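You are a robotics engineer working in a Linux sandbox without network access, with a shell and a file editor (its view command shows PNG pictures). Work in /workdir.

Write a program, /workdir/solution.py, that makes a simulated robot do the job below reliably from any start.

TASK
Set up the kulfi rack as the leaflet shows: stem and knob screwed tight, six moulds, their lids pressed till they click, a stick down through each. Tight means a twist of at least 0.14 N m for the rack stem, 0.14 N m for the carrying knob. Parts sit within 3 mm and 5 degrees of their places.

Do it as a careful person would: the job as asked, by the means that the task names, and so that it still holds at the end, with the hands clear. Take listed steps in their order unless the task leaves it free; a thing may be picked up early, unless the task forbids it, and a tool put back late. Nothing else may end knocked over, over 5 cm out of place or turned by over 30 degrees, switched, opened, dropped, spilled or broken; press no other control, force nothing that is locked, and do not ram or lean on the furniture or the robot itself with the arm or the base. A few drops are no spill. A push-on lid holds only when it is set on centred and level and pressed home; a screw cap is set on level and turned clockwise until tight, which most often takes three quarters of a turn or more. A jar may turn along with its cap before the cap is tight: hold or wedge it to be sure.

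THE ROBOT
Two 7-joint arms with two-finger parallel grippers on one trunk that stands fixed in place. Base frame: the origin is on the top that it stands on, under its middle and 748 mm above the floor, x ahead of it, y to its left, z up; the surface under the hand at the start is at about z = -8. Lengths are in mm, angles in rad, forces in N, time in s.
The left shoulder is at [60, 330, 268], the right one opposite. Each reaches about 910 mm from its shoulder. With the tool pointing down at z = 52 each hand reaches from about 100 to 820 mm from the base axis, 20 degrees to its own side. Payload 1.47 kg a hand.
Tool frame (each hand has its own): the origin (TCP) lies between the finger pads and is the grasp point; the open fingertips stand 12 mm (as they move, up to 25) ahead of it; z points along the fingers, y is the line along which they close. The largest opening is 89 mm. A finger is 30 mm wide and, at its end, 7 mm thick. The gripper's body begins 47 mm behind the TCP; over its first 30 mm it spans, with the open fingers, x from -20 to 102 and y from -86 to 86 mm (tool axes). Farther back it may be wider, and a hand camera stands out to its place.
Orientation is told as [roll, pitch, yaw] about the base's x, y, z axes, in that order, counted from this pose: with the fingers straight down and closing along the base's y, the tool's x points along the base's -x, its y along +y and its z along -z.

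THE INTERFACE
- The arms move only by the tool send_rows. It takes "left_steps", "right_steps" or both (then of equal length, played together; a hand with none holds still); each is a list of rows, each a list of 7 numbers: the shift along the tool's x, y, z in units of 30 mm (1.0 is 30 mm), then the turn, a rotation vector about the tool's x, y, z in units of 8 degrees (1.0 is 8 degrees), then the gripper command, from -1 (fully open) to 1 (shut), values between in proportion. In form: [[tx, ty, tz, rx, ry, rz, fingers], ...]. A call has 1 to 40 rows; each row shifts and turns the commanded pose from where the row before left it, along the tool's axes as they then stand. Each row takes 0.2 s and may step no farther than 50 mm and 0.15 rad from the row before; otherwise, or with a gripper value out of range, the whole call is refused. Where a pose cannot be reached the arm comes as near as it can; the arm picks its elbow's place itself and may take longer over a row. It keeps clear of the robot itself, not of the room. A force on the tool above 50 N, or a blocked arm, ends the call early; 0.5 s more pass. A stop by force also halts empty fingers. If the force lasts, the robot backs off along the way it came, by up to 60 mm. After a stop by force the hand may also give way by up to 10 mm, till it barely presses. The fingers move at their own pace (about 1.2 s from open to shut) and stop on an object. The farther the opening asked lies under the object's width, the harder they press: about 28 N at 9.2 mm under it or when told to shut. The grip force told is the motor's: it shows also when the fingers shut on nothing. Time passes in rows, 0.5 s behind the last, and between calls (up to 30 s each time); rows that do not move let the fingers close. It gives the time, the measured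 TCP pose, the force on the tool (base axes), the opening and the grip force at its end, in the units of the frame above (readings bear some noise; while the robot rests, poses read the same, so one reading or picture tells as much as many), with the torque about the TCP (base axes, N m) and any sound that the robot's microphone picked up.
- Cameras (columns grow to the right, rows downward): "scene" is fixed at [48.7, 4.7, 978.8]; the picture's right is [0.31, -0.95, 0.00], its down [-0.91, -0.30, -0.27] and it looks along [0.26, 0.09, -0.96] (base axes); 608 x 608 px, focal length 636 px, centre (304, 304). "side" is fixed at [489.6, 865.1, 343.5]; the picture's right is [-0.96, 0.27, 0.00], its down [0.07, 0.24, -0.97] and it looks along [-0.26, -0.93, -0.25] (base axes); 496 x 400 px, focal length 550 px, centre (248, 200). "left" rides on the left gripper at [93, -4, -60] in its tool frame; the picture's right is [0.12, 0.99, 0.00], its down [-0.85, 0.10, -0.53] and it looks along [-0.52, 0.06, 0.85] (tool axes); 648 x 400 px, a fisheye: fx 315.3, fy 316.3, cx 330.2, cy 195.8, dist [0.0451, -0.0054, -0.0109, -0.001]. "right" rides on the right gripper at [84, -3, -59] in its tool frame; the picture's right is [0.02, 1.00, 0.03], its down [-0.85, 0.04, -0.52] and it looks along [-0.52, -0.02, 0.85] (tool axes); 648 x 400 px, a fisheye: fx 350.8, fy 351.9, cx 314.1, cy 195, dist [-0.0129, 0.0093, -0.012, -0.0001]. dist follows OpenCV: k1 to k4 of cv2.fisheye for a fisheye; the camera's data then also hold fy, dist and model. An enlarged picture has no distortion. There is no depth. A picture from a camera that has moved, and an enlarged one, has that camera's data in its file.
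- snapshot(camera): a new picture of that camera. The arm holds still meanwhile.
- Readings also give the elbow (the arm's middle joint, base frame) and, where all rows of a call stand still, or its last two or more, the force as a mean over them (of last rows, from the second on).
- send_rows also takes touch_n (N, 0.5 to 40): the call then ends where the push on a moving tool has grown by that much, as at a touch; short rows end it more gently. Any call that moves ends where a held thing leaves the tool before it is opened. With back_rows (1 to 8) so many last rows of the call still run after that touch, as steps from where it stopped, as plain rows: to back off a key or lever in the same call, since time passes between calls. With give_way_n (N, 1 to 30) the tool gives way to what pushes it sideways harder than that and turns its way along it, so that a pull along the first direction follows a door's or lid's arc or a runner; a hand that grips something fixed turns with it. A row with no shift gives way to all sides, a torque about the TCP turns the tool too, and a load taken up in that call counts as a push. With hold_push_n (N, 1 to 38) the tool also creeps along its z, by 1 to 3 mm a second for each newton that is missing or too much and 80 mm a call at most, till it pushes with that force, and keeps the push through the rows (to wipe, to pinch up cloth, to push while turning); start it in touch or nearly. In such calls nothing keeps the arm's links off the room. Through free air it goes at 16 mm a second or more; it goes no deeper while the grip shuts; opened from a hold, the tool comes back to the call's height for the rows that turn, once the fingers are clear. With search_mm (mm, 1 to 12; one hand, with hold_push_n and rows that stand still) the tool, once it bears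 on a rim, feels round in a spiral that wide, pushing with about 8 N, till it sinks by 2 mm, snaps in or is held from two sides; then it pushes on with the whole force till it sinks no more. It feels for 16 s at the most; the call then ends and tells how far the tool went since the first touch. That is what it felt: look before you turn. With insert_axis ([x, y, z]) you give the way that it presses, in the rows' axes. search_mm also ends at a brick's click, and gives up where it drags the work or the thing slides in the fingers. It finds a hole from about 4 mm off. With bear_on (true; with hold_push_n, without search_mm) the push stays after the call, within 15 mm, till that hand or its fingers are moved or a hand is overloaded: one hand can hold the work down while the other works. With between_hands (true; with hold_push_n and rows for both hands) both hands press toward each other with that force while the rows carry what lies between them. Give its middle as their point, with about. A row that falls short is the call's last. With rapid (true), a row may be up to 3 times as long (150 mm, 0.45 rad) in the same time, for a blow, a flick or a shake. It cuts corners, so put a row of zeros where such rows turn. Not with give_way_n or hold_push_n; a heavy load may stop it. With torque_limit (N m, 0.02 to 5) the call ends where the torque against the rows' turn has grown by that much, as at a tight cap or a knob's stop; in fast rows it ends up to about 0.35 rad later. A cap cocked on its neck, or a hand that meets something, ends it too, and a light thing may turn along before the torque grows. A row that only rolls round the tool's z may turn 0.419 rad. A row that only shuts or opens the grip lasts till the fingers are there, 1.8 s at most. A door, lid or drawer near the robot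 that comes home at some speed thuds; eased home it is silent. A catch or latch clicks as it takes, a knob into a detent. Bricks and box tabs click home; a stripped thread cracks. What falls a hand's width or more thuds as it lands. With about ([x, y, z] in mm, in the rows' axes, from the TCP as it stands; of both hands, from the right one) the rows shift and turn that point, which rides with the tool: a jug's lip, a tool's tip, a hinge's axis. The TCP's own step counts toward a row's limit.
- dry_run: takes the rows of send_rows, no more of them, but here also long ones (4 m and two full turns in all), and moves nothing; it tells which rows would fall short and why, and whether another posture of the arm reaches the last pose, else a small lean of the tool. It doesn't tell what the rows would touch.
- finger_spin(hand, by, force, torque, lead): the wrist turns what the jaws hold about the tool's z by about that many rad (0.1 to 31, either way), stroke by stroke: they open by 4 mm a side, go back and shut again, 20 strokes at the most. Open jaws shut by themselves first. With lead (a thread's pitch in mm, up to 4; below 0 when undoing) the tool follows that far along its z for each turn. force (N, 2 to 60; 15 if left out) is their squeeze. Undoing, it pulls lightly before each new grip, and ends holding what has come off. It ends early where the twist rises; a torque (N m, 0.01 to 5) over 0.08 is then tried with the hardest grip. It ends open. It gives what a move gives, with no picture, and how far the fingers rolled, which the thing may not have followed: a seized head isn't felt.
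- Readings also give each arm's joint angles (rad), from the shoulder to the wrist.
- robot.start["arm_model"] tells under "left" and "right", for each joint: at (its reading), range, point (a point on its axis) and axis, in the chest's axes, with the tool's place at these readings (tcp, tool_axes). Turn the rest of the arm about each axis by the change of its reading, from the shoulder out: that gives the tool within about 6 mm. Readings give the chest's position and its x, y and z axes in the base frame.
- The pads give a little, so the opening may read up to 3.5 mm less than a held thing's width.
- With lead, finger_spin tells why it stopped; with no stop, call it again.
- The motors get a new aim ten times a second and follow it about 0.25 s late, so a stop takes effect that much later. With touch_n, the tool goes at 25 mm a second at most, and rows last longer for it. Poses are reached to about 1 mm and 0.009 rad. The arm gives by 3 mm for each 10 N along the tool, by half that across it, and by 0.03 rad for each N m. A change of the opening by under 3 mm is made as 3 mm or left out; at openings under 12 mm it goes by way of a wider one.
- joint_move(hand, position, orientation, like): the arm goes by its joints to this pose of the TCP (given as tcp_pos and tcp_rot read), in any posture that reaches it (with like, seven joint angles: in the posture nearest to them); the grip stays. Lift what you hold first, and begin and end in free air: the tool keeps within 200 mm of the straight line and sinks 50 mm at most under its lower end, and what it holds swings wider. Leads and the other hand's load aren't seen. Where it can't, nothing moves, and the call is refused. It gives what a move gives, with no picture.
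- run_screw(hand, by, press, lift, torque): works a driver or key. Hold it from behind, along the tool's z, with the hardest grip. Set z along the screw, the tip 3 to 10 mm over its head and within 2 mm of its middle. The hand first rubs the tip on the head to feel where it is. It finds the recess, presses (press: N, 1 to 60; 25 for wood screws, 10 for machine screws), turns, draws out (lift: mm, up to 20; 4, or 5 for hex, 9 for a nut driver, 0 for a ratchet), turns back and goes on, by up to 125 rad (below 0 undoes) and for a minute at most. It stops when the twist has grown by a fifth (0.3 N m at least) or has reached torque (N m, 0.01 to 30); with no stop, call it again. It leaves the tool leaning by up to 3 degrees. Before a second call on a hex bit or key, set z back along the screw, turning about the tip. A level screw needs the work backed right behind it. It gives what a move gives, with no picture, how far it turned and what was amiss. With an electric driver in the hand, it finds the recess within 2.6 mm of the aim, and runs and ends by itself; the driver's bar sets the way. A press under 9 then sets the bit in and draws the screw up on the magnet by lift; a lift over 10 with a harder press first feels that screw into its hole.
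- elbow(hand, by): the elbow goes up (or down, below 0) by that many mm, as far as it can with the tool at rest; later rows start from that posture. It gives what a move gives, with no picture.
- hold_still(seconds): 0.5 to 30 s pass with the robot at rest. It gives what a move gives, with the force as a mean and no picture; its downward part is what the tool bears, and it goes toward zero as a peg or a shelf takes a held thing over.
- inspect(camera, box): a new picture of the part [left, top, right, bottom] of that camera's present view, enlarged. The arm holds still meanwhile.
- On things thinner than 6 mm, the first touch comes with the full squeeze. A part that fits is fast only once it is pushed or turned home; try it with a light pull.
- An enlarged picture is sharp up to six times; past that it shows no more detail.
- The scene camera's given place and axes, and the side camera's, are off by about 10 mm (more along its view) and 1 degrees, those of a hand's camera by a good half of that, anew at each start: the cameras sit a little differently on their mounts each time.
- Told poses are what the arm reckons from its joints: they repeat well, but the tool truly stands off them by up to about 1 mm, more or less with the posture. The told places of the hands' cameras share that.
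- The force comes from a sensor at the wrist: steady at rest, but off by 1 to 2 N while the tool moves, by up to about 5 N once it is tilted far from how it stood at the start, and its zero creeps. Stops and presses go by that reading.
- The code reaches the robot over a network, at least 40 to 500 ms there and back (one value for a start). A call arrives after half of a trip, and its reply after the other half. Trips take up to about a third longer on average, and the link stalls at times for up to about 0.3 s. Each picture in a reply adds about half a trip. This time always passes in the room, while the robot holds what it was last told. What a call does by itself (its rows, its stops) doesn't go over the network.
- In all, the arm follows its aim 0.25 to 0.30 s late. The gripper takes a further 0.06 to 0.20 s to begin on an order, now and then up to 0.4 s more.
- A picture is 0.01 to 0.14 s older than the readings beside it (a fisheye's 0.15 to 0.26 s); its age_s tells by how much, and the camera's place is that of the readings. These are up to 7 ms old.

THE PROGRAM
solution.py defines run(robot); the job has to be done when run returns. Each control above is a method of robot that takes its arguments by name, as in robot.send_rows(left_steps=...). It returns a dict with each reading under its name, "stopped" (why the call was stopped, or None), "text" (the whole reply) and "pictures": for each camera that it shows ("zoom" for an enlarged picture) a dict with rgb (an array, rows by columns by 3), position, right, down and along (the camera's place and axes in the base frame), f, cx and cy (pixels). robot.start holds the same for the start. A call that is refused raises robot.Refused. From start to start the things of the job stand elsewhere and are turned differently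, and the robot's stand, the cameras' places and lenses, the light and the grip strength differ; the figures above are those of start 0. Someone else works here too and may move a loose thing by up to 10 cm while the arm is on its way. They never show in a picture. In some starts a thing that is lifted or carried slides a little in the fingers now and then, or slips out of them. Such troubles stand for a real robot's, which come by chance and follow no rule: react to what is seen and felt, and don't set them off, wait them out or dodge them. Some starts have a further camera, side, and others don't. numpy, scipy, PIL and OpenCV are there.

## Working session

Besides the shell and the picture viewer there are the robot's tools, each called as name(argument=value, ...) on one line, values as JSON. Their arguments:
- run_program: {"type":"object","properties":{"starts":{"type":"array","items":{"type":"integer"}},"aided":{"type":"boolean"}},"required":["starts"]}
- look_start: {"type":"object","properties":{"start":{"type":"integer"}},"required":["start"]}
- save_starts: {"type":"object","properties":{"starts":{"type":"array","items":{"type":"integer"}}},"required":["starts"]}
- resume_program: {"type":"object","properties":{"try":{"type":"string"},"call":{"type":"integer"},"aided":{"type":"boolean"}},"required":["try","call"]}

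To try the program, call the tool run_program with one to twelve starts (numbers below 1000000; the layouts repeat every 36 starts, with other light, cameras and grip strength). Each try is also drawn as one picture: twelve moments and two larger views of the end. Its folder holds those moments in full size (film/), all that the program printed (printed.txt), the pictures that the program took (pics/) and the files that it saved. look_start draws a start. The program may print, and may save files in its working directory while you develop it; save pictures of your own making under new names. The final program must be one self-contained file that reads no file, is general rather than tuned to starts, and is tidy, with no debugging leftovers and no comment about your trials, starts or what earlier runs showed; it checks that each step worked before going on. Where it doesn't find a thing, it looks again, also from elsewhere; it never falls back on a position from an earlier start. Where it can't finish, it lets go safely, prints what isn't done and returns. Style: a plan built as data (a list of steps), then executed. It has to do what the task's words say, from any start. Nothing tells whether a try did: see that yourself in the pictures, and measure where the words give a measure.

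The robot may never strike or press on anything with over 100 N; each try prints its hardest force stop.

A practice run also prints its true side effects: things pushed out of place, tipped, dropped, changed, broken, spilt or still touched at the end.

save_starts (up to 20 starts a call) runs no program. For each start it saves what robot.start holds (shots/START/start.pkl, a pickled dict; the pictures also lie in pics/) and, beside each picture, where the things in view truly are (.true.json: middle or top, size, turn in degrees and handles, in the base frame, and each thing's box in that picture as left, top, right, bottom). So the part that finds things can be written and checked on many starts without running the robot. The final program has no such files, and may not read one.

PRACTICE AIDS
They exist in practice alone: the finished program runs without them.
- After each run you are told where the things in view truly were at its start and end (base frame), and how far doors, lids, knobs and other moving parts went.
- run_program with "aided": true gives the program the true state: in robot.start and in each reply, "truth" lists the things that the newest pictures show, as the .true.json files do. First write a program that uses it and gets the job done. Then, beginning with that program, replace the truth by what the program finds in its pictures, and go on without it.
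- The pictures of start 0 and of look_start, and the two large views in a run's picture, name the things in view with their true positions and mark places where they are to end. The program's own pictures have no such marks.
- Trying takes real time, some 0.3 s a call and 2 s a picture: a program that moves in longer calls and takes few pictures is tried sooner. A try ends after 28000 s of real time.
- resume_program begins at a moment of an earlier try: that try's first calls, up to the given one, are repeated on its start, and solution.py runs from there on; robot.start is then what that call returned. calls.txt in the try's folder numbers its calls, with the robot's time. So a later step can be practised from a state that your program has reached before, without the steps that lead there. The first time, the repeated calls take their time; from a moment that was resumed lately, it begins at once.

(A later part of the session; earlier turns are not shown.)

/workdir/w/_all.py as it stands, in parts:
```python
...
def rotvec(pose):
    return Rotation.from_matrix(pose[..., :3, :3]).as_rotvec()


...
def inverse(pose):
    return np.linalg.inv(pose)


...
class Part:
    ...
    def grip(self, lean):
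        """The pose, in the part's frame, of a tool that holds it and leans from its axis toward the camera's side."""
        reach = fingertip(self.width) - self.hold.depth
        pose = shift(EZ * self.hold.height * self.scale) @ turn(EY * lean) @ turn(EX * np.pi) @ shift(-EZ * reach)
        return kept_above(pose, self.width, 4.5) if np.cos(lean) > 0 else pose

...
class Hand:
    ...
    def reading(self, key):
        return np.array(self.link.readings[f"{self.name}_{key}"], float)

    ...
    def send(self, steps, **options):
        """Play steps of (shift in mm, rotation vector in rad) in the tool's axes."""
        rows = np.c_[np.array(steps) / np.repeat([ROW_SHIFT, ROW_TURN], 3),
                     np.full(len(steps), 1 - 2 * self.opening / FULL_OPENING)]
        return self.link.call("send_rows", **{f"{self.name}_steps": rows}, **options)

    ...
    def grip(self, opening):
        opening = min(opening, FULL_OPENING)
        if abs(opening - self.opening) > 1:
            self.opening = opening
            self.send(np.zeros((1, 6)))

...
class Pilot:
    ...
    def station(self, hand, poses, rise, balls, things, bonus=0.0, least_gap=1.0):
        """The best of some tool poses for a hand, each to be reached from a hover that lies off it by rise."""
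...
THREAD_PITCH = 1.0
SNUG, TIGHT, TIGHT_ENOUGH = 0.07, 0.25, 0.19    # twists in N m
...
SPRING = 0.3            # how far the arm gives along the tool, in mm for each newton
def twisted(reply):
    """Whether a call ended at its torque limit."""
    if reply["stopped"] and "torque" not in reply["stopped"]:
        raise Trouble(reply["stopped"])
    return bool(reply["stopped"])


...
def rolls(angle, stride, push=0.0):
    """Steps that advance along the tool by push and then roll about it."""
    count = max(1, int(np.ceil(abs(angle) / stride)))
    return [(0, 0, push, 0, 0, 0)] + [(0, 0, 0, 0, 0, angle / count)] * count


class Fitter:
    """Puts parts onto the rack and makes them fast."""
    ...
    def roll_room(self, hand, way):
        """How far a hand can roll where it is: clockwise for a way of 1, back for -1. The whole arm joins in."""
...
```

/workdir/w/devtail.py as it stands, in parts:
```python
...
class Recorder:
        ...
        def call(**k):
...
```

```bash
cd /workdir && ls src w | head -150 && cat src/j_assemble.py
```

```text
src:
a_geom.py
b_view.py
c_shapes.py
d_arm.py
e_hand.py
f_world.py
g_find.py
h_scout.py
i_handle.py
j_assemble.py
z_run.py

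w:
_all.py
_tail.py
a.txt
armfit.py
b.txt
base.py
build.sh
cal.pkl
cal2.pkl
cal3.pkl
calls.py
cam.py
d1.txt
d2.txt
dev.py
devtail.py
droptail.py
dry.py
e1.py
e10.py
e11.py
e12.py
e13.py
e14.py
e15.py
e16.py
e17.py
e18.py
e19.py
e2.py
e20.py
e21.py
e22.py
e23.py
e24.py
e25.py
e26.py
e27.py
e3.py
e4.py
e5.py
e6.py
e7.py
e8.py
e9.py
ends022.png
fake.py
held.py
hough.py
hue.pkl
jm.npy
kin.py
leaf.pkl
log.sh
lying.py
m0.png
m1.png
m2.png
m3.png
m4.png
m5.png
meas.py
meas2.py
meas3.py
mk.sh
mont.py
moves.pkl
moves_all.pkl
o.png
resume.py
room.py
single.pkl
src_021
src_022
src_024
src_025
src_c4
src_c5
st.py
sticktail.py
sub.py
sum.py
t.py
t1.py
t10.py
t11.py
t12.py
t13.py
t14.py
t15.py
t16.py
t17.py
t18.py
t19.py
t2.py
t20.py
t21.py
t22.py
t23.py
t24.py
t25.py
t26.py
t27.py
t28.py
t29.py
t3.py
t30.py
t31.py
t32.py
t33.py
t34.py
t35.py
t36.py
t37.py
t38.py
t39.py
t4.py
t40.py
t41.py
t42.py
t43.py
t44.py
t45.py
t46.py
t47.py
t48.py
t49.py
t5.py
t50.py
t51.py
t52.py
t53.py
t54.py
t55.py
t6.py
t7.py


# ---------------------------------------------------------------- assembling

@dataclass(frozen=True)
class Joint:
    """How a part goes onto the rack; heights are those of the part over its place."""
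    host: str       # the part that it goes onto, unless that is the rack itself
    entry: float    # where it may first touch
    rest: float     # it is in once it stands lower than this
    probes: tuple = (0, 0)      # how far off its place it is tried in turn, the way that the camera judges worst


JOINTS = {"stem": Joint(None, 14, 7), "knob": Joint("stem", 12, 9.5), "mould": Joint(None, 38, 2.5),
          "lid": Joint("mould", 7, 4.5), "stick": Joint("lid", 87, 20, (0, 0, 4, -4, 8, -8))}
SIGHTING_GAP = 28       # from a held part to its host while both are measured
THREAD_PITCH = 1.0
SNUG, TIGHT, TIGHT_ENOUGH = 0.07, 0.25, 0.19    # twists in N m
HELD_PRESS, FINGERTIP_PRESS = 26, 38            # forces on a lid
SPRING = 0.3            # how far the arm gives along the tool, in mm for each newton


def twisted(reply):
    """Whether a call ended at its torque limit."""
    if reply["stopped"] and "torque" not in reply["stopped"]:
        raise Trouble(reply["stopped"])
    return bool(reply["stopped"])


def sits(part, goal, height):
    """Whether a part stands over its goal, and at most so high."""
    offset = (part.middle - goal.middle) @ goal.pose[:3, :3]
    return (norm(offset[:2]) < 4 and offset[2] < height * goal.scale
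            and angle_between(part.pose[:3, 2], goal.pose[:3, 2]) < 0.06 + 0.01 * height)


def rolls(angle, stride, push=0.0):
    """Steps that advance along the tool by push and then roll about it."""
    count = max(1, int(np.ceil(abs(angle) / stride)))
    return [(0, 0, push, 0, 0, 0)] + [(0, 0, 0, 0, 0, angle / count)] * count


class Fitter:
    """Puts parts onto the rack and makes them fast."""

    def __init__(self, handler):
        self.handler, self.scout, self.pilot, self.world = handler, handler.scout, handler.pilot, handler.world
        self.clicked = set()

    def delivery(self, kind, seat, hand, grip):
        """A station at which a hand with some grip brings a part to its place."""
        goal = self.world.rack.member(kind, seat)
        rise = goal.pose[:3, 2] * (JOINTS[kind].entry * goal.scale + SIGHTING_GAP + 25)
        return self.handler.approach(hand, goal, goal.pose @ SPINS @ grip, rise)

    def fetch(self, kind, seat):
        """Have a part of a kind in a grip with which it can be brought to its place; gives the hand."""
        world, handler, delivery = self.world, self.handler, partial(self.delivery, kind, seat)
        hand = handler.holder()
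        if hand and (hand.held.kind, hand.held.taken_at) == (kind, 0) and delivery(hand, inverse(hand.held.pose)):
            return hand
        handler.unload()
        for _ in range(4):
            parts = sorted(world.parts(kind), key=lambda part: (len(handler.failures_at(part)), part.tilt > 1,
                                                                norm(part.middle - world.rack.top)))
            if not parts:
                raise Trouble(f"no {kind} was found")
            station = self.pilot.go(partial(handler.choose_pick, parts, delivery))
            if station:
                print("  pick", station.hand.name, station.pose[:3, 3], "lean %.2f" % angle_between(station.pose[:3, 2], -station.part.pose[:3, 2]), "open %.0f" % station.opening)  # DEV
                handler.pick(station)
                return station.hand
            handler.set_aside(parts)
        raise Trouble(f"no grip on a {kind} leads to its place")

    def sight(self, hand, seat):
        """Measure the held part and what it goes onto in one picture; gives the part as it is to stand."""
        rack, kind = self.world.rack, hand.held.kind
        goal = rack.member(kind, seat)
        host = JOINTS[kind].host and rack.member(JOINTS[kind].host, seat)
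        view = hand.look(np.vstack([edge_points(part, hand.eye) for part in (hand.load, host) if part]), 8)
        share, seen = measure_held(view, hand.load, hand.pose)
        dev_note("held", part=(kind, hand.load.pose), seen=seen.pose, share=share)  # DEV
        print("   held foot", (inverse(hand.pose) @ seen.pose - hand.held.pose)[:3, 3], "turn %.1f" % np.degrees(angle_between(seen.pose[:3, 2], hand.load.pose[:3, 2])), "share %.2f" % share)  # DEV
        if share > LIKELY:
            hand.held = seen.moved(inverse(hand.pose))
        if not host:
            return goal
        motion, share = match(view, host, shift(host.top), (2, 2, 0.5, 0.003, 0.003, 0.003), 3, hand.load.solids())
        dev_note("host", part=(host.kind, host.pose), seen=motion @ host.pose, share=share)  # DEV
        print("   host", host.moved(motion).top - host.top, "share %.2f" % share)  # DEV
        return goal.moved(motion) if share > LIKELY else goal

    def insert(self, station, seat):
        """From the hover, lower the held part into its place till it rests there."""
        hand, joint, axis = station.hand, JOINTS[station.part.kind], unit(station.rise)
        entry = joint.entry * self.world.scale

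        def over(goal, height):
            return shift(axis * height) @ onto(hand.load.pose, goal.pose) @ hand.pose

        hand.move(over(self.world.rack.member(station.part.kind, seat), entry + SIGHTING_GAP))
        hand.settle()
        goal = self.sight(hand, seat)
        for last, probe in zip((None, *joint.probes), joint.probes):
            aside = shift(probe * unit(np.cross(axis, hand.pose[:3, 1])))
            if probe != last:
                hand.move(aside @ over(goal, entry + 8), tolerance=1.2, stride=10)
            hand.feel(aside @ over(goal, -3), TOUCH)
            self.handler.check_grip(hand)
            height = axis @ (hand.load.pose - goal.pose)[:3, 3]
            print("   rests at %.1f" % height, hand.reading("ft_force"))  # DEV
            if height < joint.rest * self.world.scale:
                return
        station.withdraw()
        raise Trouble(f"the {goal.kind} stuck {height:.0f} mm over its place")

    @staticmethod
    def press(station, force):
        """Push on from a touch, with up to a force."""
        station.hand.feel(shift(-(SPRING * force + 7) * unit(station.rise)) @ station.hand.pose, force, stride=1)

    def accept(self, hand, kind, seat):
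        """Note a part as fitted if a hand's camera shows it in its place, and as loose if it only stands near it."""
        rack = self.world.rack
        goal, seen = rack.member(kind, seat), rack.member(kind, seat)
        if self.scout.examine(hand, seen, SURE[kind] - 0.1):
            if sits(seen, goal, JOINTS[kind].rest):
                rack.fitted.append((kind, seat))
            else:
                self.world.add(seen)
        return (kind, seat) in rack.fitted

    def look_at_place(self, kind, seat):
        """Bring a camera to face a place on the rack from outside; gives the hand."""
        goal = self.world.rack.member(kind, seat)
        hand = self.scout.face(self.handler.hands, goal.top, 220, SLANTED, rotvec(goal.pose)[2])
        if hand is None:
            raise NoWay(f"the place of the {kind} can't be seen")
        return hand

    def set_on(self, kind, seat=None):
        """Bring a part to its place on the rack; a lid is pressed while it is still held."""
        scout, handler = self.scout, self.handler
        if kind in scout.missing() and not handler.holder():
            if self.accept(self.look_at_place(kind, seat), kind, seat):
                return
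            if scout.lost_near is not None or not self.world.parts(kind):
                scout.survey()
        hand = self.fetch(kind, seat)
        station = handler.reach(partial(self.delivery, kind, seat, hand, inverse(hand.held.pose)), "its place")
        hand.settle()
        handler.check_grip(hand)
        if not scout.track_rack(hand):
            scout.regain_rack(hand)
            station = handler.reach(partial(self.delivery, kind, seat, hand, inverse(hand.held.pose)), "its place")
        if norm(self.world.rack.member(kind, seat).top - station.part.top) > 4:
            raise Trouble("the rack has been moved")
        clicks = hand.link.clicks
        self.insert(station, seat)
        if kind == "lid":
            self.press(station, HELD_PRESS)
        handler.release(station)
        hand.settle()
        if kind == "lid" and hand.link.clicks > clicks:
            self.clicked.add(seat)
        if not self.accept(hand, kind, seat):
            scout.lost_near = station.part.middle
            raise Trouble(f"the {kind} isn't seen in its place")

    def roll_room(self, hand, way):
        """How far a hand can roll where it is: clockwise for a way of 1, back for -1. The whole arm joins in."""
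        arm, q, balls = hand.arm, hand.joints[None], hand.balls(hand.width)
        angles = np.arange(0, arm.high[6] - 0.25 - way * arm.side * q[0, 6], 0.1)[1:]
        for angle in angles:
            q = np.vstack([q, arm.solve((arm.tool(q[0]) @ turn(EZ * way * angle))[None], q[-1:], 2)[0]])
        solids = self.world.fixtures() + self.world.things(self.world.rack)
        spare = np.minimum.reduce([gap_to_solids(placed(arm.tool(q), balls), balls[:, 3], solids) - 10,
                                   self.pilot.arm_gaps(hand, q, balls) - 5])
        return way * 0.1 * np.cumprod(spare[1:] > min(0, spare[0] - 2)).sum()

    def take_by(self, kind):
        """Bring a hand down round the stem or the knob on the rack, along its axis; gives the station."""
        world, handler = self.world, self.handler
        part = world.rack.member(kind, None)
        poses, rise = part.pose @ SPINS @ part.grip(0), 70 * part.pose[:3, 2]
        station = handler.reach(lambda: best(handler.approach(hand, part, poses, rise, things=world.things(world.rack))
                                             for hand in handler.hands), f"the {kind}")
        hand = station.hand
        hand.grip(station.opening)
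        hand.settle()
        seen = replace(part)
        if not self.scout.examine(hand, seen, LIKELY, world.rack):
            self.scout.regain_rack(hand)
            raise Trouble(f"the {kind} isn't where it was")
        height = part.hold.height
        handler.descend(station, shift(seen.on_axis(height) - part.on_axis(height)) @ station.pose)
        return station

    def wind(self, station):
        """Turn what stands between the fingers clockwise, stroke by stroke, till it is tight."""
        hand, snug, pushes = station.hand, False, itertools.cycle((12, 18, 8))
        for _ in range(24):
            hand.send(rolls(max(self.roll_room(hand, -1), -0.8 if snug else -np.inf), 0.41, -0.7))
            room, zero = self.roll_room(hand, 1), hand.twist
            hand.grip(0)
            if not hand.spans(station.part):
                raise Trouble(f"the fingers missed the {station.part.kind}")
            if snug:
                push = SPRING * next(pushes)
                if twisted(hand.send(rolls(min(room, 0.5), 0.04, push), torque_limit=TIGHT)):
                    return
                print("   slow twist %.2f" % (hand.twist - zero), hand.reading("ft_force"))  # DEV
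                if hand.twist - zero > TIGHT_ENOUGH:
                    return
                snug = hand.twist - zero > SNUG
                hand.send(rolls(0, 1, 0.7 - push))
            else:
                push = 0.7 + THREAD_PITCH * room / (2 * np.pi)
                snug = twisted(hand.send(rolls(room, 0.41, push), torque_limit=SNUG))
                print("   stroke %.1f z %.1f twist %.2f" % (room, hand.pose[2, 3], hand.twist - zero), hand.reading("ft_force"))  # DEV
            hand.grip(station.part.width + 10)
        raise Trouble(f"the {station.part.kind} doesn't come tight")

    def work_on(self, kind, action):
        """Do something with a hand round the stem or the knob, let go, and see where the rack stands then."""
        station = self.take_by(kind)
        try:
            action(station)
        finally:
            self.handler.release(station)
            station.hand.settle()
            if not self.scout.track_rack(station.hand):
                self.scout.regain_rack(station.hand)

    def is_down(self, hand, kind, seat, height):
        """Whether a hand's camera shows a fitted part at most so high over its place."""
        rack = self.world.rack
        seen = rack.member(kind, seat)
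        return self.scout.examine(hand, seen, LIKELY, rack) and sits(seen, rack.member(kind, seat), height)

    def screw_tight(self, kind):
        self.work_on(kind, self.wind)
        if not self.is_down(self.pilot.working, kind, None, 2.5):
            raise Trouble(f"the {kind} isn't seen to be down")

    def carry_rack(self, place, station):
        hand, rack = station.hand, self.world.rack
        hand.grip(0)
        grip = inverse(rack.pose) @ hand.pose
        above, there = (onto(rack.pose, shift((*spot[:2], place[2]))) @ hand.pose for spot in (rack.pose[:3, 3], place))
        try:
            hand.move(shift(10 * EZ) @ above, stride=4)
            hand.move(shift(10 * EZ) @ there, stride=12)
            hand.feel(shift(-4 * EZ) @ there, TOUCH + 3, stride=2)
        finally:
            rack.pose = hand.pose @ inverse(grip)

    def steady(self):
        """Carry the rack by its knob farther onto the mat, if it would tip over the mat's edge under a push."""
        world = self.world
        self.handler.unload()
        for _ in range(3):
            if world.footing() > -6:
                return
            place, in_way = world.room_for_rack()
            print("  steady", world.footing(), place - world.rack.pose[:3, 3], [part.kind for part in in_way])  # DEV
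            for part in in_way:
                self.handler.set_aside([part], [post(shift(place), PLATE_RADIUS * world.scale, 0, 50)])
            self.work_on("knob", partial(self.carry_rack, place))
        raise Trouble("the rack still overhangs the mat's edge")

    def press_home(self, seat):
        """Press a lid with the fingertips if it hasn't clicked yet."""
        if seat in self.clicked:
            return
        lid, opening = self.world.rack.member("lid", seat), 14
        height = lid.shape.height * lid.scale + fingertip(opening) + 8
        poses = lid.pose @ SPINS @ shift(EZ * height) @ turn(EX * np.pi)
        station = self.handler.reach(lambda: best(
            self.pilot.station(hand, poses, 60 * lid.pose[:3, 2], hand.balls(opening), self.world.things())
            for hand in self.handler.hands), "the lid")
        hand, clicks = station.hand, station.hand.link.clicks
        hand.grip(opening)
        try:
            hand.move(station.pose)
            hand.feel(shift(-12 * lid.pose[:3, 2]) @ station.pose, TOUCH)
            self.press(station, FINGERTIP_PRESS)
        finally:
            station.withdraw()
        if hand.link.clicks == clicks and not self.is_down(self.look_at_place("lid", seat), "lid", seat, 1):
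            raise Trouble("the lid didn't click")
```

```bash
cd /workdir && cat src/e_hand.py
```

```text
# ---------------------------------------------------------------- hands

ROW_SHIFT, ROW_TURN = 30.0, np.radians(8)


class Trouble(Exception):
    """Something didn't go as planned."""


class NoWay(Trouble):
    """A move can't be made."""


class Link:
    """The robot's controls and its newest readings."""

    def __init__(self, robot):
        self.robot, self.readings = robot, robot.start
        self.clicks = 0     # how many have been heard so far

    def call(self, control, **arguments):
        plain = {name: np.asarray(value).tolist() for name, value in arguments.items()}
        try:
            reply = getattr(self.robot, control)(**plain)
        except self.robot.Refused as refusal:
            raise NoWay(f"{control} was refused: {refusal}") from None
        if "left_tcp_pos" in reply:
            self.readings = reply
        self.clicks += any(text.startswith("heard") and ("snap" in text or "click" in text)
                           for text in reply["text"].splitlines())
        return reply

    def snapshot(self, camera):
        return self.call("snapshot", camera=camera)["pictures"][camera]

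    def enlarge(self, camera, size, pixels):
        """An enlarged picture of the square round some pixels."""
        middle = np.clip((pixels.min(0) + pixels.max(0)) / 2, 0, size)
        half = max(np.ptp(pixels, axis=0).max() / 2, size.max() / 12)
        corners = np.clip([middle - half, middle + half], 0, size)
        return self.call("inspect", camera=camera, box=corners.ravel().astype(int))["pictures"]["zoom"]


class Hand:
    """An arm with its gripper and camera."""

    def __init__(self, link, name):
        self.link, self.name, self.arm = link, name, Arm(link.readings, name)
        self.wide = View(link.readings["pictures"][name])
        self.mount = inverse(self.pose) @ self.wide.told
        self.correction = np.eye(4)
        self.opening = self.width
        self.parked = self.joints
        self.held = None    # a Part whose pose is in the tool's frame
        self.balked = []    # postures in which the arm fell short

    def reading(self, key):
        return np.array(self.link.readings[f"{self.name}_{key}"], float)

    @property
    def pose(self):
        axes = Rotation.from_euler("xyz", self.reading("tcp_rot")).as_matrix() @ TOOL_ZERO
        return frame(axes, self.reading("tcp_pos"))

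    @property
    def joints(self):
        return self.reading("joint angles")

    @property
    def width(self):
        return float(np.clip(self.reading("width"), 0, FULL_OPENING))

    @property
    def twist(self):
        """The torque against a clockwise turn of the tool."""
        return -float(self.reading("ft_torque") @ self.pose[:3, 2])

    @property
    def load(self):
        """The held part in the base frame."""
        return self.held.moved(self.pose)

    @property
    def camera(self):
        return self.mount @ self.correction

    @property
    def eye(self):
        return carry(self.pose, self.camera[:3, 3])

    def spans(self, part):
        """Whether the shut fingers stand as far apart as a part is wide."""
        return 0.75 * part.width - 2 < self.width < part.width + 3

    def balls(self, *openings):
        return np.unique(np.vstack([hand_balls(opening, self.mount[:3, 3]) for opening in openings]), axis=0)

    def palm(self):
        """The balls of the gripper's body and camera."""
        balls = self.balls(FULL_OPENING)
        return balls[balls[:, 3] > 20]

    def fingers(self):
        """The fingers as solids, for telling what they hide."""
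        half, tip = self.width / 2, fingertip(self.width)
        return [box(self.pose @ turn(EZ * side), (-15, half, tip - back), (15, half + out, tip - front))
                for side in (0, np.pi) for out, back, front in ((8, 40, 0), (14, 40, 10), (38, 90, 40))]

    def send(self, steps, **options):
        """Play steps of (shift in mm, rotation vector in rad) in the tool's axes."""
        rows = np.c_[np.array(steps) / np.repeat([ROW_SHIFT, ROW_TURN], 3),
                     np.full(len(steps), 1 - 2 * self.opening / FULL_OPENING)]
        return self.link.call("send_rows", **{f"{self.name}_steps": rows}, **options)

    def steps_to(self, goal, stride):
        offset = inverse(self.pose) @ goal
        count = int(np.clip(np.ceil(max(norm(offset[:3, 3]) / stride, norm(rotvec(offset)) / 0.12)), 1, 40))
        poses = between(self.pose, goal, np.linspace(0, 1, count + 1))
        steps = inverse(poses[:-1]) @ poses[1:]
        return np.c_[steps[:, :3, 3], rotvec(steps)]

    def short_of(self, goal):
        return float(norm(goal[:3, 3] - self.pose[:3, 3]))

    def move(self, goal, tolerance=3.0, stride=40.0):
        """Go straight through free air."""
        for _ in range(3):
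            stopped = self.send(self.steps_to(goal, stride))["stopped"]
            if stopped:
                raise Trouble(stopped)
            if self.short_of(goal) < tolerance:
                return
        if self.short_of(goal) > tolerance + 2:
            self.balked.append(self.joints)
            raise NoWay("the arm fell short")

    def feel(self, goal, force, stride=4.0):
        """Go straight and slowly, till the goal or a touch of that force; tells whether it was stopped."""
        return bool(self.send(self.steps_to(goal, stride), touch_n=force)["stopped"])

    def swing(self, pose, joints):
        """Go by the joints."""
        angles = roll_pitch_yaw(pose[:3, :3] @ TOOL_ZERO)
        reply = self.link.call("joint_move", hand=self.name, position=pose[:3, 3], orientation=angles, like=joints)
        if reply["stopped"]:
            raise Trouble(reply["stopped"])

    def grip(self, opening):
        opening = min(opening, FULL_OPENING)
        if abs(opening - self.opening) > 1:
            self.opening = opening
            self.send(np.zeros((1, 6)))

    def settle(self):
        self.link.call("hold_still", seconds=0.5)

    def look(self, points=None, border=0.0):
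        """A picture from the resting hand, enlarged round the points if any are given."""
        if points is None:
            return View(self.link.snapshot(self.name), self.correction, self.fingers())
        local = carry(inverse(self.pose @ self.camera), points)
        pixels = self.wide.lens(np.vstack([local - (border, border, 0), local + (border, border, 0)]))
        return View(self.link.enlarge(self.name, self.wide.size, pixels), self.correction, self.fingers())
```

```bash
cd /workdir && cat w/t55.py; cat w/meas.py; cat w/resume.py; cat w/build.sh; cat w/sub.py; cat w/calls.py; ls -d */ ; ls tries 2>/dev/null | tail -30
```

```text
from dev import *
for d in sorted(glob.glob('/workdir/runs/'+sys.argv[1])):
    L,S=pickle.load(open(d+'/log.pkl','rb')); L=[l for l in L if not isinstance(l[2],str)]
    for i,(name,k,o) in enumerate(L):
        h='left' if 'left_steps' in k else 'right'
        if k.get('torque_limit') and (o['stopped'] or k['torque_limit']>0.1):
            t=lambda r:-np.array(r[h+'_ft_torque'])@FH(r,h).pose[:3,2]
            a=rotvec(inverse(FH(L[i-1][2],h).pose)@FH(o,h).pose)[2]
            print(d[-8:],i+1,'lim',k['torque_limit'],(o['stopped'] or '')[11:17],'turned %.3f'%a,'twist before %.2f after %.2f'%(t(L[i-1][2])-t(L[i-2][2]),t(o)-t(L[i-2][2])),'F',np.array(o[h+'_ft_force']).round(),'w',o[h+'_width'],'grip',o[h+'_finger_force'])
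L,S=pickle.load(open(glob.glob('/workdir/runs/021*')[0]+'/log.pkl','rb'))
T=[o['truth'] for _,_,o in L if not isinstance(o,str) and o.get('truth') and any(t['name']=='carrying knob' for t in o['truth'])][-1]
print([t for t in T if t['name'] in('carrying knob','rack stem','mould rack')])
from dev import *
import re
for d in sorted(glob.glob('/workdir/runs/'+sys.argv[1])):
    L,S=pickle.load(open(d+'/log.pkl','rb')); L=[l for l in L if not isinstance(l[2],str)]; tw=[]; snaps=0; fmax=0; prev=None
    for i,(name,k,o) in enumerate(L):
        if 'left_tcp_pos' not in o: continue
        h='left' if 'left_steps' in k else 'right'
        if k.get('torque_limit')==0.25:
            t=lambda r:-np.array(r[h+'_ft_torque'])@FH(r,h).pose[:3,2]
            m=re.search(r'torque[^;]*',o['stopped'] or ''); tw.append('%.2f%s'%(t(o)-t(L[i-2][2]),'*' if m else ''))
        snaps+='snap' in o['text']; fmax=max(fmax,*(norm(np.array(o[x+'_ft_force'])) for x in HANDS))
    print(d.split('/')[-1],'twists',tw,'snaps',snaps,'max force %.0f'%fmax)
print([l[2]['stopped'] for l in L if l[1].get('torque_limit')==0.25][-1])
"""resume.py RUN 'tag' ['until'] : builds solution.py that goes on from that state"""
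import sys,pickle,base64,os
log,S=pickle.load(open('/workdir/runs/%s/log.pkl'%sys.argv[1],'rb'))
st=[s for s in S if s['tag']==sys.argv[2]][-1]
if st['tag']=='surveyed': st['tag']='find the parts'
open('/workdir/w/_tail.py','w').write('RESUME = pickle.loads(base64.b64decode(%r))\nUNTIL = %r\n'%(base64.b64encode(pickle.dumps(st)).decode(),sys.argv[3] if len(sys.argv)>3 else None))
os.system('/workdir/w/build.sh dev /workdir/w/_tail.py '+' '.join(sys.argv[4:])); print('call',st['call'])
#!/bin/bash
# build.sh dev|final [extra tail files]
cd /workdir
if [ "$1" = final ]; then cat src/*.py | grep -v '# DEV$' > solution.py; else shift; cat src/*.py w/devtail.py "$@" > solution.py; fi
python -m py_compile solution.py && wc -l solution.py
def sub(f,a,b):
    f='/workdir/src/'+f; s=open(f).read(); assert s.count(a)==1,(f,s.count(a),a); open(f,'w').write(s.replace(a,b))
def span(f,a,b,new):
    f='/workdir/src/'+f; s=open(f).read(); i=s.index(a); j=s.index(b,i) if b else len(s); open(f,'w').write(s[:i]+new+s[j:])
import sys,pickle,numpy as np
np.set_printoptions(suppress=True,precision=2,linewidth=200)
log,S=pickle.load(open('/workdir/runs/%s/log.pkl'%sys.argv[1],'rb'))
base=S[-1]['call']-0 if False else 0
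n=int(sys.argv[4]) if len(sys.argv)>4 else 0
for name,k,o in log:
    n+=not isinstance(o,str)
    if not int(sys.argv[2])<=n<=int(sys.argv[3]): continue
    h=k.get('hand') or k.get('camera') or ('left' if 'left_steps' in k else 'right' if 'right_steps' in k else None)
    if isinstance(o,str): print(n,'REFUSED',name,h,np.array(k.get('position')),np.array(k.get('like'))); continue
    if name in('snapshot','inspect','hold_still'): print(n,name,h); continue
    print(n,name[:5],h[0],len(k.get(h+'_steps',[])) or '',k.get('touch_n',''),np.round(o[h+'_tcp_pos'],1),'q',np.array(o[h+'_joint angles']),'w',o[h+'_width'],'F',np.round(o[h+'_ft_force']),('like',np.array(k['like'])) if 'like' in k and np.abs(np.array(k['like'])-o[h+'_joint angles']).max()>0.15 else '',(o['stopped'] or '')[:60])
__pycache__/
pics/
runs/
shots/
src/
start0/
w/
```

```bash
cd /workdir && cat src/z_run.py; cd w; python t55.py '025*' | head -120
```

```text
# ---------------------------------------------------------------- the job

TRIES, REPEATS = 10, 4


class Job:
    """The actions that the plan is made of."""

    def __init__(self, robot):
        link = Link(robot)
        self.hands = [Hand(link, name) for name in HANDS]
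        self.world = World()
        self.pilot = Pilot(self.hands, self.world)
        self.scout = Scout(link, self.pilot)
        self.handler = Handler(self.scout)
        self.fitter = Fitter(self.handler)

    def plan(self):
        """The steps in their order, as (name, action, arguments...)."""
        pilot, scout, fitter, seats = self.pilot, self.scout, self.fitter, range(len(SEATS))
        return [
            ("find the mat", scout.spot_mat),
            *((f"clear the {hand.name} hand from the view", pilot.choose_parking, hand) for hand in self.hands),
            *((f"measure the rack with the {hand.name} hand", scout.calibrate, hand) for hand in self.hands),
            ("find the parts", scout.survey),
            ("set the stem on", fitter.set_on, "stem"),
            ("screw the stem tight", fitter.screw_tight, "stem"),
            ("set the knob on", fitter.set_on, "knob"),
            ("screw the knob tight", fitter.screw_tight, "knob"),
            ("stand the rack firmly on the mat", fitter.steady),
            *((f"put mould {seat + 1} in", fitter.set_on, "mould", seat) for seat in seats),
            *(step for seat in seats for step in ((f"set lid {seat + 1} on", fitter.set_on, "lid", seat),
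                                                  (f"click lid {seat + 1} home", fitter.press_home, seat))),
            *((f"put stick {seat + 1} in", fitter.set_on, "stick", seat) for seat in seats),
            ("take the hands clear", pilot.park),
        ]

    def attempt(self, name, action, *arguments):
        """Do a step, and again after a trouble that doesn't keep coming back; tells whether it was done."""
        troubles = []
        while len(troubles) < TRIES and all(troubles.count(trouble) < REPEATS for trouble in troubles):
            try:
                self.handler.recover()
                action(*arguments)
                dev_state(self, name)  # DEV
                return True
            except Trouble as trouble:
                troubles.append(str(trouble))
                print(f"{name}: {trouble}")
        return False

    def give_up(self):
        """Put down what is held and take the hands clear."""
        self.attempt("put the held part down", self.handler.unload)
        self.attempt("take the hands clear", self.pilot.park)


def run(robot):
    job = Job(robot)
    plan = job.plan()
    plan = dev_plan(job, plan)  # DEV
    for index, step in enumerate(plan):
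        if not job.attempt(*step):
            job.give_up()
            print("Not done:", "; ".join(name for name, *_ in plan[index:]))
            return
    print("The kulfi rack is set up.")
start100 137 lim 0.07 row 5  turned 1.085 twist before -0.00 after -0.07 F [-1.  0.  1.] w 25.2 grip 28.0
start100 141 lim 0.25 row 14 turned 0.430 twist before 0.05 after -0.16 F [-0. -0.  0.] w 24.8 grip 28.2
start100 199 lim 0.07 row 10 turned 3.030 twist before 0.00 after -0.18 F [-0. -0.  1.] w 34.4 grip 28.0
start100 203 lim 0.25 row 4  turned 0.068 twist before -0.00 after -0.14 F [-1.  0.  1.] w 34.4 grip 27.8
start101 123 lim 0.07 row 13 turned -1.826 twist before -0.01 after -0.09 F [-0.  0.  0.] w 27.2 grip 27.9
start101 127 lim 0.25 row 9  turned 0.279 twist before -0.01 after -0.16 F [-0. -0.  0.] w 27.2 grip 27.7
start101 185 lim 0.07 row 11 turned -2.908 twist before 0.00 after -0.20 F [ 0. -1.  1.] w 37.7 grip 27.7
start101 189 lim 0.25 row 5  turned 0.114 twist before 0.01 after -0.10 F [-0.  0.  0.] w 37.7 grip 27.8
start103 143 lim 0.07 row 4  turned 0.272 twist before 0.02 after -0.08 F [ 0. -0.  0.] w 27.4 grip 27.6
start103 147 lim 0.25 row 12 turned 0.330 twist before 0.05 after -0.17 F [ 0. -0.  0.] w 27.4 grip 28.1
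start103 209 lim 0.07 row 4  turned 0.365 twist before 0.02 after -0.10 F [ 0. -1.  1.] w 37.7 grip 26.5
start103 213 lim 0.25 row 9  turned 0.213 twist before 0.02 after -0.14 F [-0. -0.  0.] w 37.4 grip 26.4
start106 125 lim 0.07 row 15 turned -1.440 twist before 0.02 after -0.15 F [ 0. -0.  1.] w 25.9 grip 28.7
start106 129 lim 0.25 row 10 turned 0.286 twist before 0.05 after -0.15 F [-0. -0.  1.] w 25.9 grip 27.7
start106 191 lim 0.07 row 8  turned 2.038 twist before 0.00 after -0.16 F [0. 0. 1.] w 35.9 grip 28.3
start106 195 lim 0.25 row 10 turned 0.250 twist before 0.02 after -0.15 F [0. 0. 1.] w 35.6 grip 27.8
start107 132 lim 0.07 row 13 turned -2.088 twist before 0.01 after -0.09 F [1. 0. 1.] w 26.0 grip 28.2
start107 136 lim 0.25 row 6  turned 0.163 twist before -0.01 after -0.07 F [1. 0. 1.] w 26.5 grip 28.0
start107 198 lim 0.07 row 5  turned 1.034 twist before -0.01 after -0.07 F [0. 1. 1.] w 36.4 grip 27.6
start107 202 lim 0.25 row 10 turned 0.314 twist before 0.01 after -0.09 F [0. 1. 1.] w 36.4 grip 27.4
start135 138 lim 0.07 row 8  turned 2.004 twist before 0.03 after -0.13 F [0. 0. 0.] w 24.5 grip 28.0
start135 142 lim 0.25 row 5  turned 0.119 twist before 0.01 after 0.00 F [-0.  0.  0.] w 24.5 grip 27.8
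start135 219 lim 0.07 row 8  turned 2.008 twist before 0.01 after -0.11 F [-1. -0.  1.] w 33.5 grip 27.4
start135 223 lim 0.25 row 11 turned 0.300 twist before 0.02 after -0.13 F [-0.  1.  1.] w 33.2 grip 27.3
start162 261 lim 0.07 row 4  turned 0.617 twist before 0.00 after -0.05 F [-1. -0. -0.] w 25.5 grip 27.6
start162 265 lim 0.25 row 9  turned 0.250 twist before -0.02 after -0.10 F [-1. -0. -0.] w 25.2 grip 28.4
start162 299 lim 0.07 row 10 turned 2.745 twist before -0.00 after 0.03 F [ 0.  1. -0.] w 35.1 grip 27.5
start162 303 lim 0.25  turned 0.500 twist before -0.00 after 0.01 F [-2. -4.  6.] w 35.1 grip 28.3
start162 308 lim 0.07 row 7  turned 1.895 twist before -0.02 after -0.02 F [-0.  1. -1.] w 34.8 grip 28.1
start162 312 lim 0.25  turned 0.503 twist before -0.02 after 0.02 F [-2. -3.  9.] w 34.8 grip 27.8
start162 329 lim 0.07 row 8  turned 1.921 twist before -0.00 after -0.01 F [ 0.  0. -0.] w 34.8 grip 28.2
start162 333 lim 0.25  turned 0.496 twist before 0.01 after 0.02 F [-1. -2.  3.] w 34.8 grip 27.6
start162 338 lim 0.07 row 13 turned -2.223 twist before 0.03 after -0.03 F [-0.  1.  0.] w 35.1 grip 27.8
start162 342 lim 0.25  turned 0.499 twist before 0.01 after 0.03 F [-1. -3.  6.] w 35.1 grip 27.7
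start162 347 lim 0.07 row 4  turned 0.511 twist before 0.01 after 0.03 F [-1.  0. -1.] w 35.7 grip 27.8
start162 351 lim 0.25  turned 0.499 twist before 0.02 after 0.03 F [-3. -5. 11.] w 34.8 grip 28.0
start162 356 lim 0.07 row 12 turned -2.571 twist before -0.01 after -0.17 F [ 1. -0. -0.] w 35.1 grip 27.9
start162 360 lim 0.25 row 10 turned 0.276 twist before 0.00 after -0.21 F [ 0. -0. -1.] w 35.1 grip 27.6
_start72 152 lim 0.07 row 6  turned 1.070 twist before 0.01 after 0.01 F [-0.  0.  0.] w 25.0 grip 27.8
_start72 156 lim 0.25  turned 0.498 twist before 0.02 after 0.03 F [-2.  1.  8.] w 25.0 grip 28.2
_start72 161 lim 0.07 row 14 turned -1.913 twist before -0.02 after -0.10 F [-0.  0.  2.] w 25.0 grip 28.0
_start72 165 lim 0.25 row 9  turned 0.275 twist before 0.01 after -0.04 F [-1.  0.  0.] w 25.0 grip 28.0
_start72 199 lim 0.07 row 14 turned -1.186 twist before 0.00 after -0.03 F [-0. -0.  1.] w 34.6 grip 28.1
_start72 203 lim 0.25  turned 0.496 twist before -0.00 after 0.02 F [-3.  3.  9.] w 34.6 grip 27.8
_start72 216 lim 0.07 row 14 turned -1.616 twist before -0.02 after -0.03 F [-0. -0.  2.] w 34.6 grip 27.9
_start72 220 lim 0.25  turned 0.494 twist before -0.03 after 0.02 F [-3.  2. 10.] w 34.6 grip 27.6
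_start72 233 lim 0.07 row 9  turned 2.656 twist before -0.01 after -0.05 F [ 0. -0.  1.] w 34.9 grip 28.2
_start72 237 lim 0.25  turned 0.495 twist before -0.03 after 0.03 F [-3.  3.  7.] w 34.9 grip 27.8
_start72 242 lim 0.07 row 14 turned -1.118 twist before 0.00 after -0.09 F [ 0.  0. -0.] w 34.6 grip 27.7
_start72 246 lim 0.25  turned 0.490 twist before -0.01 after 0.22 F [1. 0. 6.] w 34.6 grip 27.8
_start73 120 lim 0.07 row 4  turned 0.707 twist before -0.00 after 0.03 F [-0. -0.  0.] w 25.5 grip 28.1
_start73 124 lim 0.25  turned 0.496 twist before -0.00 after 0.03 F [-3. -4.  8.] w 25.8 grip 28.1
_start73 133 lim 0.07 row 15 turned -1.503 twist before -0.01 after -0.07 F [0. 0. 0.] w 25.8 grip 27.8
_start73 137 lim 0.25 row 14 turned 0.482 twist before 0.05 after -0.03 F [-0. -1.  0.] w 25.5 grip 27.7
_start73 187 lim 0.07 row 6  turned 1.439 twist before 0.01 after 0.01 F [0. 0. 0.] w 35.7 grip 28.0
_start73 191 lim 0.25  turned 0.499 twist before 0.01 after 0.03 F [-3. -3.  8.] w 35.7 grip 28.0
_start73 204 lim 0.07 row 5  turned 1.047 twist before 0.00 after -0.08 F [ 1. -0.  0.] w 35.7 grip 28.1
_start73 208 lim 0.25 row 9  turned 0.248 twist before -0.01 after -0.08 F [ 0. -0.  0.] w 35.7 grip 28.0
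_start74 168 lim 0.07 row 4  turned 0.880 twist before -0.01 after -0.10 F [-0.  0.  0.] w 24.8 grip 28.1
_start74 172 lim 0.25 row 10 turned 0.302 twist before -0.02 after -0.10 F [-0.  0.  0.] w 24.4 grip 27.8
_start74 226 lim 0.07 row 11 turned 3.012 twist before -0.00 after -0.09 F [ 0. -0.  0.] w 34.4 grip 27.4
_start74 230 lim 0.25 row 9  turned 0.251 twist before 0.01 after -0.12 F [0. 0. 0.] w 34.4 grip 27.7
_start75 131 lim 0.07 row 3  turned 0.208 twist before 0.04 after -0.10 F [-0. -0.  1.] w 24.4 grip 28.1
_start75 135 lim 0.25 row 8  turned 0.190 twist before 0.01 after -0.12 F [ 0. -1.  1.] w 24.4 grip 27.9
_start75 193 lim 0.07 row 14 turned -1.201 twist before 0.00 after -0.15 F [ 0. -0.  2.] w 33.9 grip 28.2
_start75 197 lim 0.25 row 13 turned 0.375 twist before 0.01 after -0.09 F [-0. -0.  1.] w 33.6 grip 27.9
_start97 134 lim 0.07 row 12 turned -2.827 twist before 0.02 after -0.13 F [-0.  0.  1.] w 26.1 grip 27.9
_start97 138 lim 0.25 row 8  turned 0.189 twist before 0.01 after -0.17 F [-1.  0.  0.] w 26.4 grip 27.6
_start97 204 lim 0.07 row 4  turned 0.868 twist before -0.02 after -0.05 F [-1.  0.  0.] w 36.5 grip 27.9
_start97 208 lim 0.25 row 8  turned 0.247 twist before -0.03 after -0.10 F [-0.  0.  0.] w 36.5 grip 28.0
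[{'name': 'mould rack', 'centre': [281.0, 84.0, 36.0], 'size': [171.0, 171.0, 61.0], 'yaw': 169.0, 'tilt': 0, 'foot_top_z': [6.0, 67.0]}, {'name': 'rack stem', 'centre': [281.0, 84.0, 107.0], 'size': [25.0, 25.0, 107.0], 'yaw': 165.0, 'tilt': 0, 'foot_top_z': [54.0, 160.0]}, {'name': 'carrying knob', 'centre': [281.0, 84.0, 165.0], 'size': [34.0, 34.0, 31.0], 'yaw': -139.0, 'tilt': 0, 'foot_top_z': [149.0, 181.0]}]
```

```bash
cd /workdir && cat w/devtail.py && cat > w/threadtail.py <<'EOF'


def _note(hand, tag, zero, start):
    reply = hand.link.call("snapshot", camera="scene")
    yaw = {t["name"]: (t["yaw"], t["foot_top_z"][0]) for t in reply.get("truth", []) if t["name"] in ("mould rack", "rack stem", "carrying knob")}
    print("  %-8s hand %6.1f twist %5.2f Fz %4.1f" % (tag, np.degrees(rotvec(inverse(start) @ hand.pose)[2]), hand.twist - zero, hand.reading("ft_force")[2]), yaw)


def _wind(self, station):
    hand = station.hand
    for _ in range(24):
        hand.send(rolls(self.roll_room(hand, -1), 0.41, -0.7))
        room, zero = self.roll_room(hand, 1), hand.twist
        hand.grip(0)
        push = 0.7 + THREAD_PITCH * room / (2 * np.pi)
        snug = twisted(hand.send(rolls(room, 0.41, push), torque_limit=0.1))
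        start = hand.pose
        if snug:
            _note(hand, "snug", zero, start)
        hand.grip(station.part.width + 10)
        if snug:
            break
    _note(hand, "open", zero, start)
    hand.send(rolls(max(self.roll_room(hand, -1), -1.5), 0.41, -0.7))
    zero, start = hand.twist, hand.pose
    hand.grip(0)
    _note(hand, "grip", zero, start)
    hand.send(rolls(0, 1, SPRING * 14))
    _note(hand, "push", zero, start)
    for _ in range(14):
        hand.send(rolls(0.05, 1)[1:])
        print("   right after %.2f" % (hand.twist - zero))
        big = hand.twist - zero > 0.3
        _note(hand, "ramp", zero, start)
        if big:
            break
    for _ in range(12):
        hand.send(rolls(-0.04, 1)[1:])
        print("   right after %.2f" % (hand.twist - zero))
        _note(hand, "undo", zero, start)
    print(hand.send(rolls(0.8, 0.04), torque_limit=TIGHT)["stopped"])
    _note(hand, "stop", zero, start)
    hand.grip(station.part.width + 10)
    _note(hand, "open", zero, start)


Fitter.wind = _wind
EOF
python w/resume.py 025_start100 'set the stem on' 'screw the knob tight' /workdir/w/threadtail.py
```

```text
# ================= DEV ONLY
import pickle, time, traceback, base64
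np.set_printoptions(suppress=True, precision=1, linewidth=220)
RESUME = None
UNTIL = None
class Recorder:
    def __init__(s, robot):
        s.robot, s.start, s.Refused, s.log = robot, dict(robot.start), robot.Refused, []
        s.t0 = time.time(); s.base = RESUME['call'] if RESUME else 0
        if RESUME: s.start['pictures'] = {c: s.snapshot(camera=c)['pictures'][c] for c in ('scene', 'left', 'right')}
    def __getattr__(s, name):
        def call(**k):
            t = time.time()
            try: o = getattr(s.robot, name)(**k)
            except s.Refused as e:
                s.log.append((name, k, str(e))); print('  #%d REFUSED' % s.count(), name, e); raise
            e = dict(o); e['pictures'] = {c: {a: b for a, b in p.items() if a != 'rgb'} for c, p in o['pictures'].items()}; e['real'] = time.time() - t
            s.log.append((name, k, e))
            extra = [l for l in o['text'].split('\n') if not l.startswith(('left_', 'right_', 'chest', 'clock')) and 'joints allow' not in l and 'as was asked' not in l and 'stops so far' not in l and 'mean' not in l]
            if extra and name not in ('snapshot', 'inspect'): print('  #%d t=%s' % (s.count(), o.get('clock')), name, extra)
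            return o
        return call
    def count(s): return s.base + sum(not isinstance(l[2], str) for l in s.log)
def dev_state(job, tag):
    world, hands = job.world, job.hands
    P = lambda p: p and (p.kind, p.pose)
    st = dict(mat=world.mat.copy(), half=world.mat_half, span=world.leaflet_span, rack=world.rack and (world.rack.pose, world.rack.scale, list(world.rack.fitted)), loose=[P(p) for p in world.loose], surveyed=world.surveyed,
              hands=[dict(correction=h.correction, parked=h.parked, mount=h.mount, opening=h.opening, held=P(h.held)) for h in hands], call=REC.count(), tag=tag,
              working=job.pilot.working and job.pilot.working.name, clicked=set(job.fitter.clicked))
    STATES.append(st)
    print('== [%s] call %d sim %.0f real %.0f cpu %.0f' % (tag, REC.count(), hands[0].link.readings['clock'], time.time() - REC.t0, time.process_time()))
def dev_plan(job, plan):
    names = [step[0] for step in plan]
    end = names.index(UNTIL) + 1 if UNTIL else None
    if not RESUME: return plan[:end]
    st, w = RESUME, job.world
    w.mat, w.mat_half, w.rack, w.surveyed = st['mat'], st['half'], Rack(*st['rack']), st.get('surveyed', True)
    w.loose = [Part(k, p, w.scale) for k, p in st['loose']]; w.leaflet_span = st.get('span', w.leaflet_span)
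    for h, d in zip(job.hands, st['hands']):
        h.correction, h.parked, h.mount, h.opening = d['correction'], d['parked'], d['mount'], d['opening']
        if np.abs(h.joints - h.parked).max() > 0.1: job.pilot.working = h
    job.fitter.clicked = st.get('clicked', set())
    return plan[names.index(st['tag']) + 1:end]
STATES = []
def dev_note(tag, **k): REC.log[-1][2].setdefault('notes', []).append((tag, k))
_run = run
def run(robot):
    global REC
    REC = Recorder(robot)
    try: _run(REC)
    except Exception: print(traceback.format_exc())
    finally:
        pickle.dump((REC.log, STATES), open('log.pkl', 'wb'))
        print('\n' * 2000)
2377 solution.py
call 117
```

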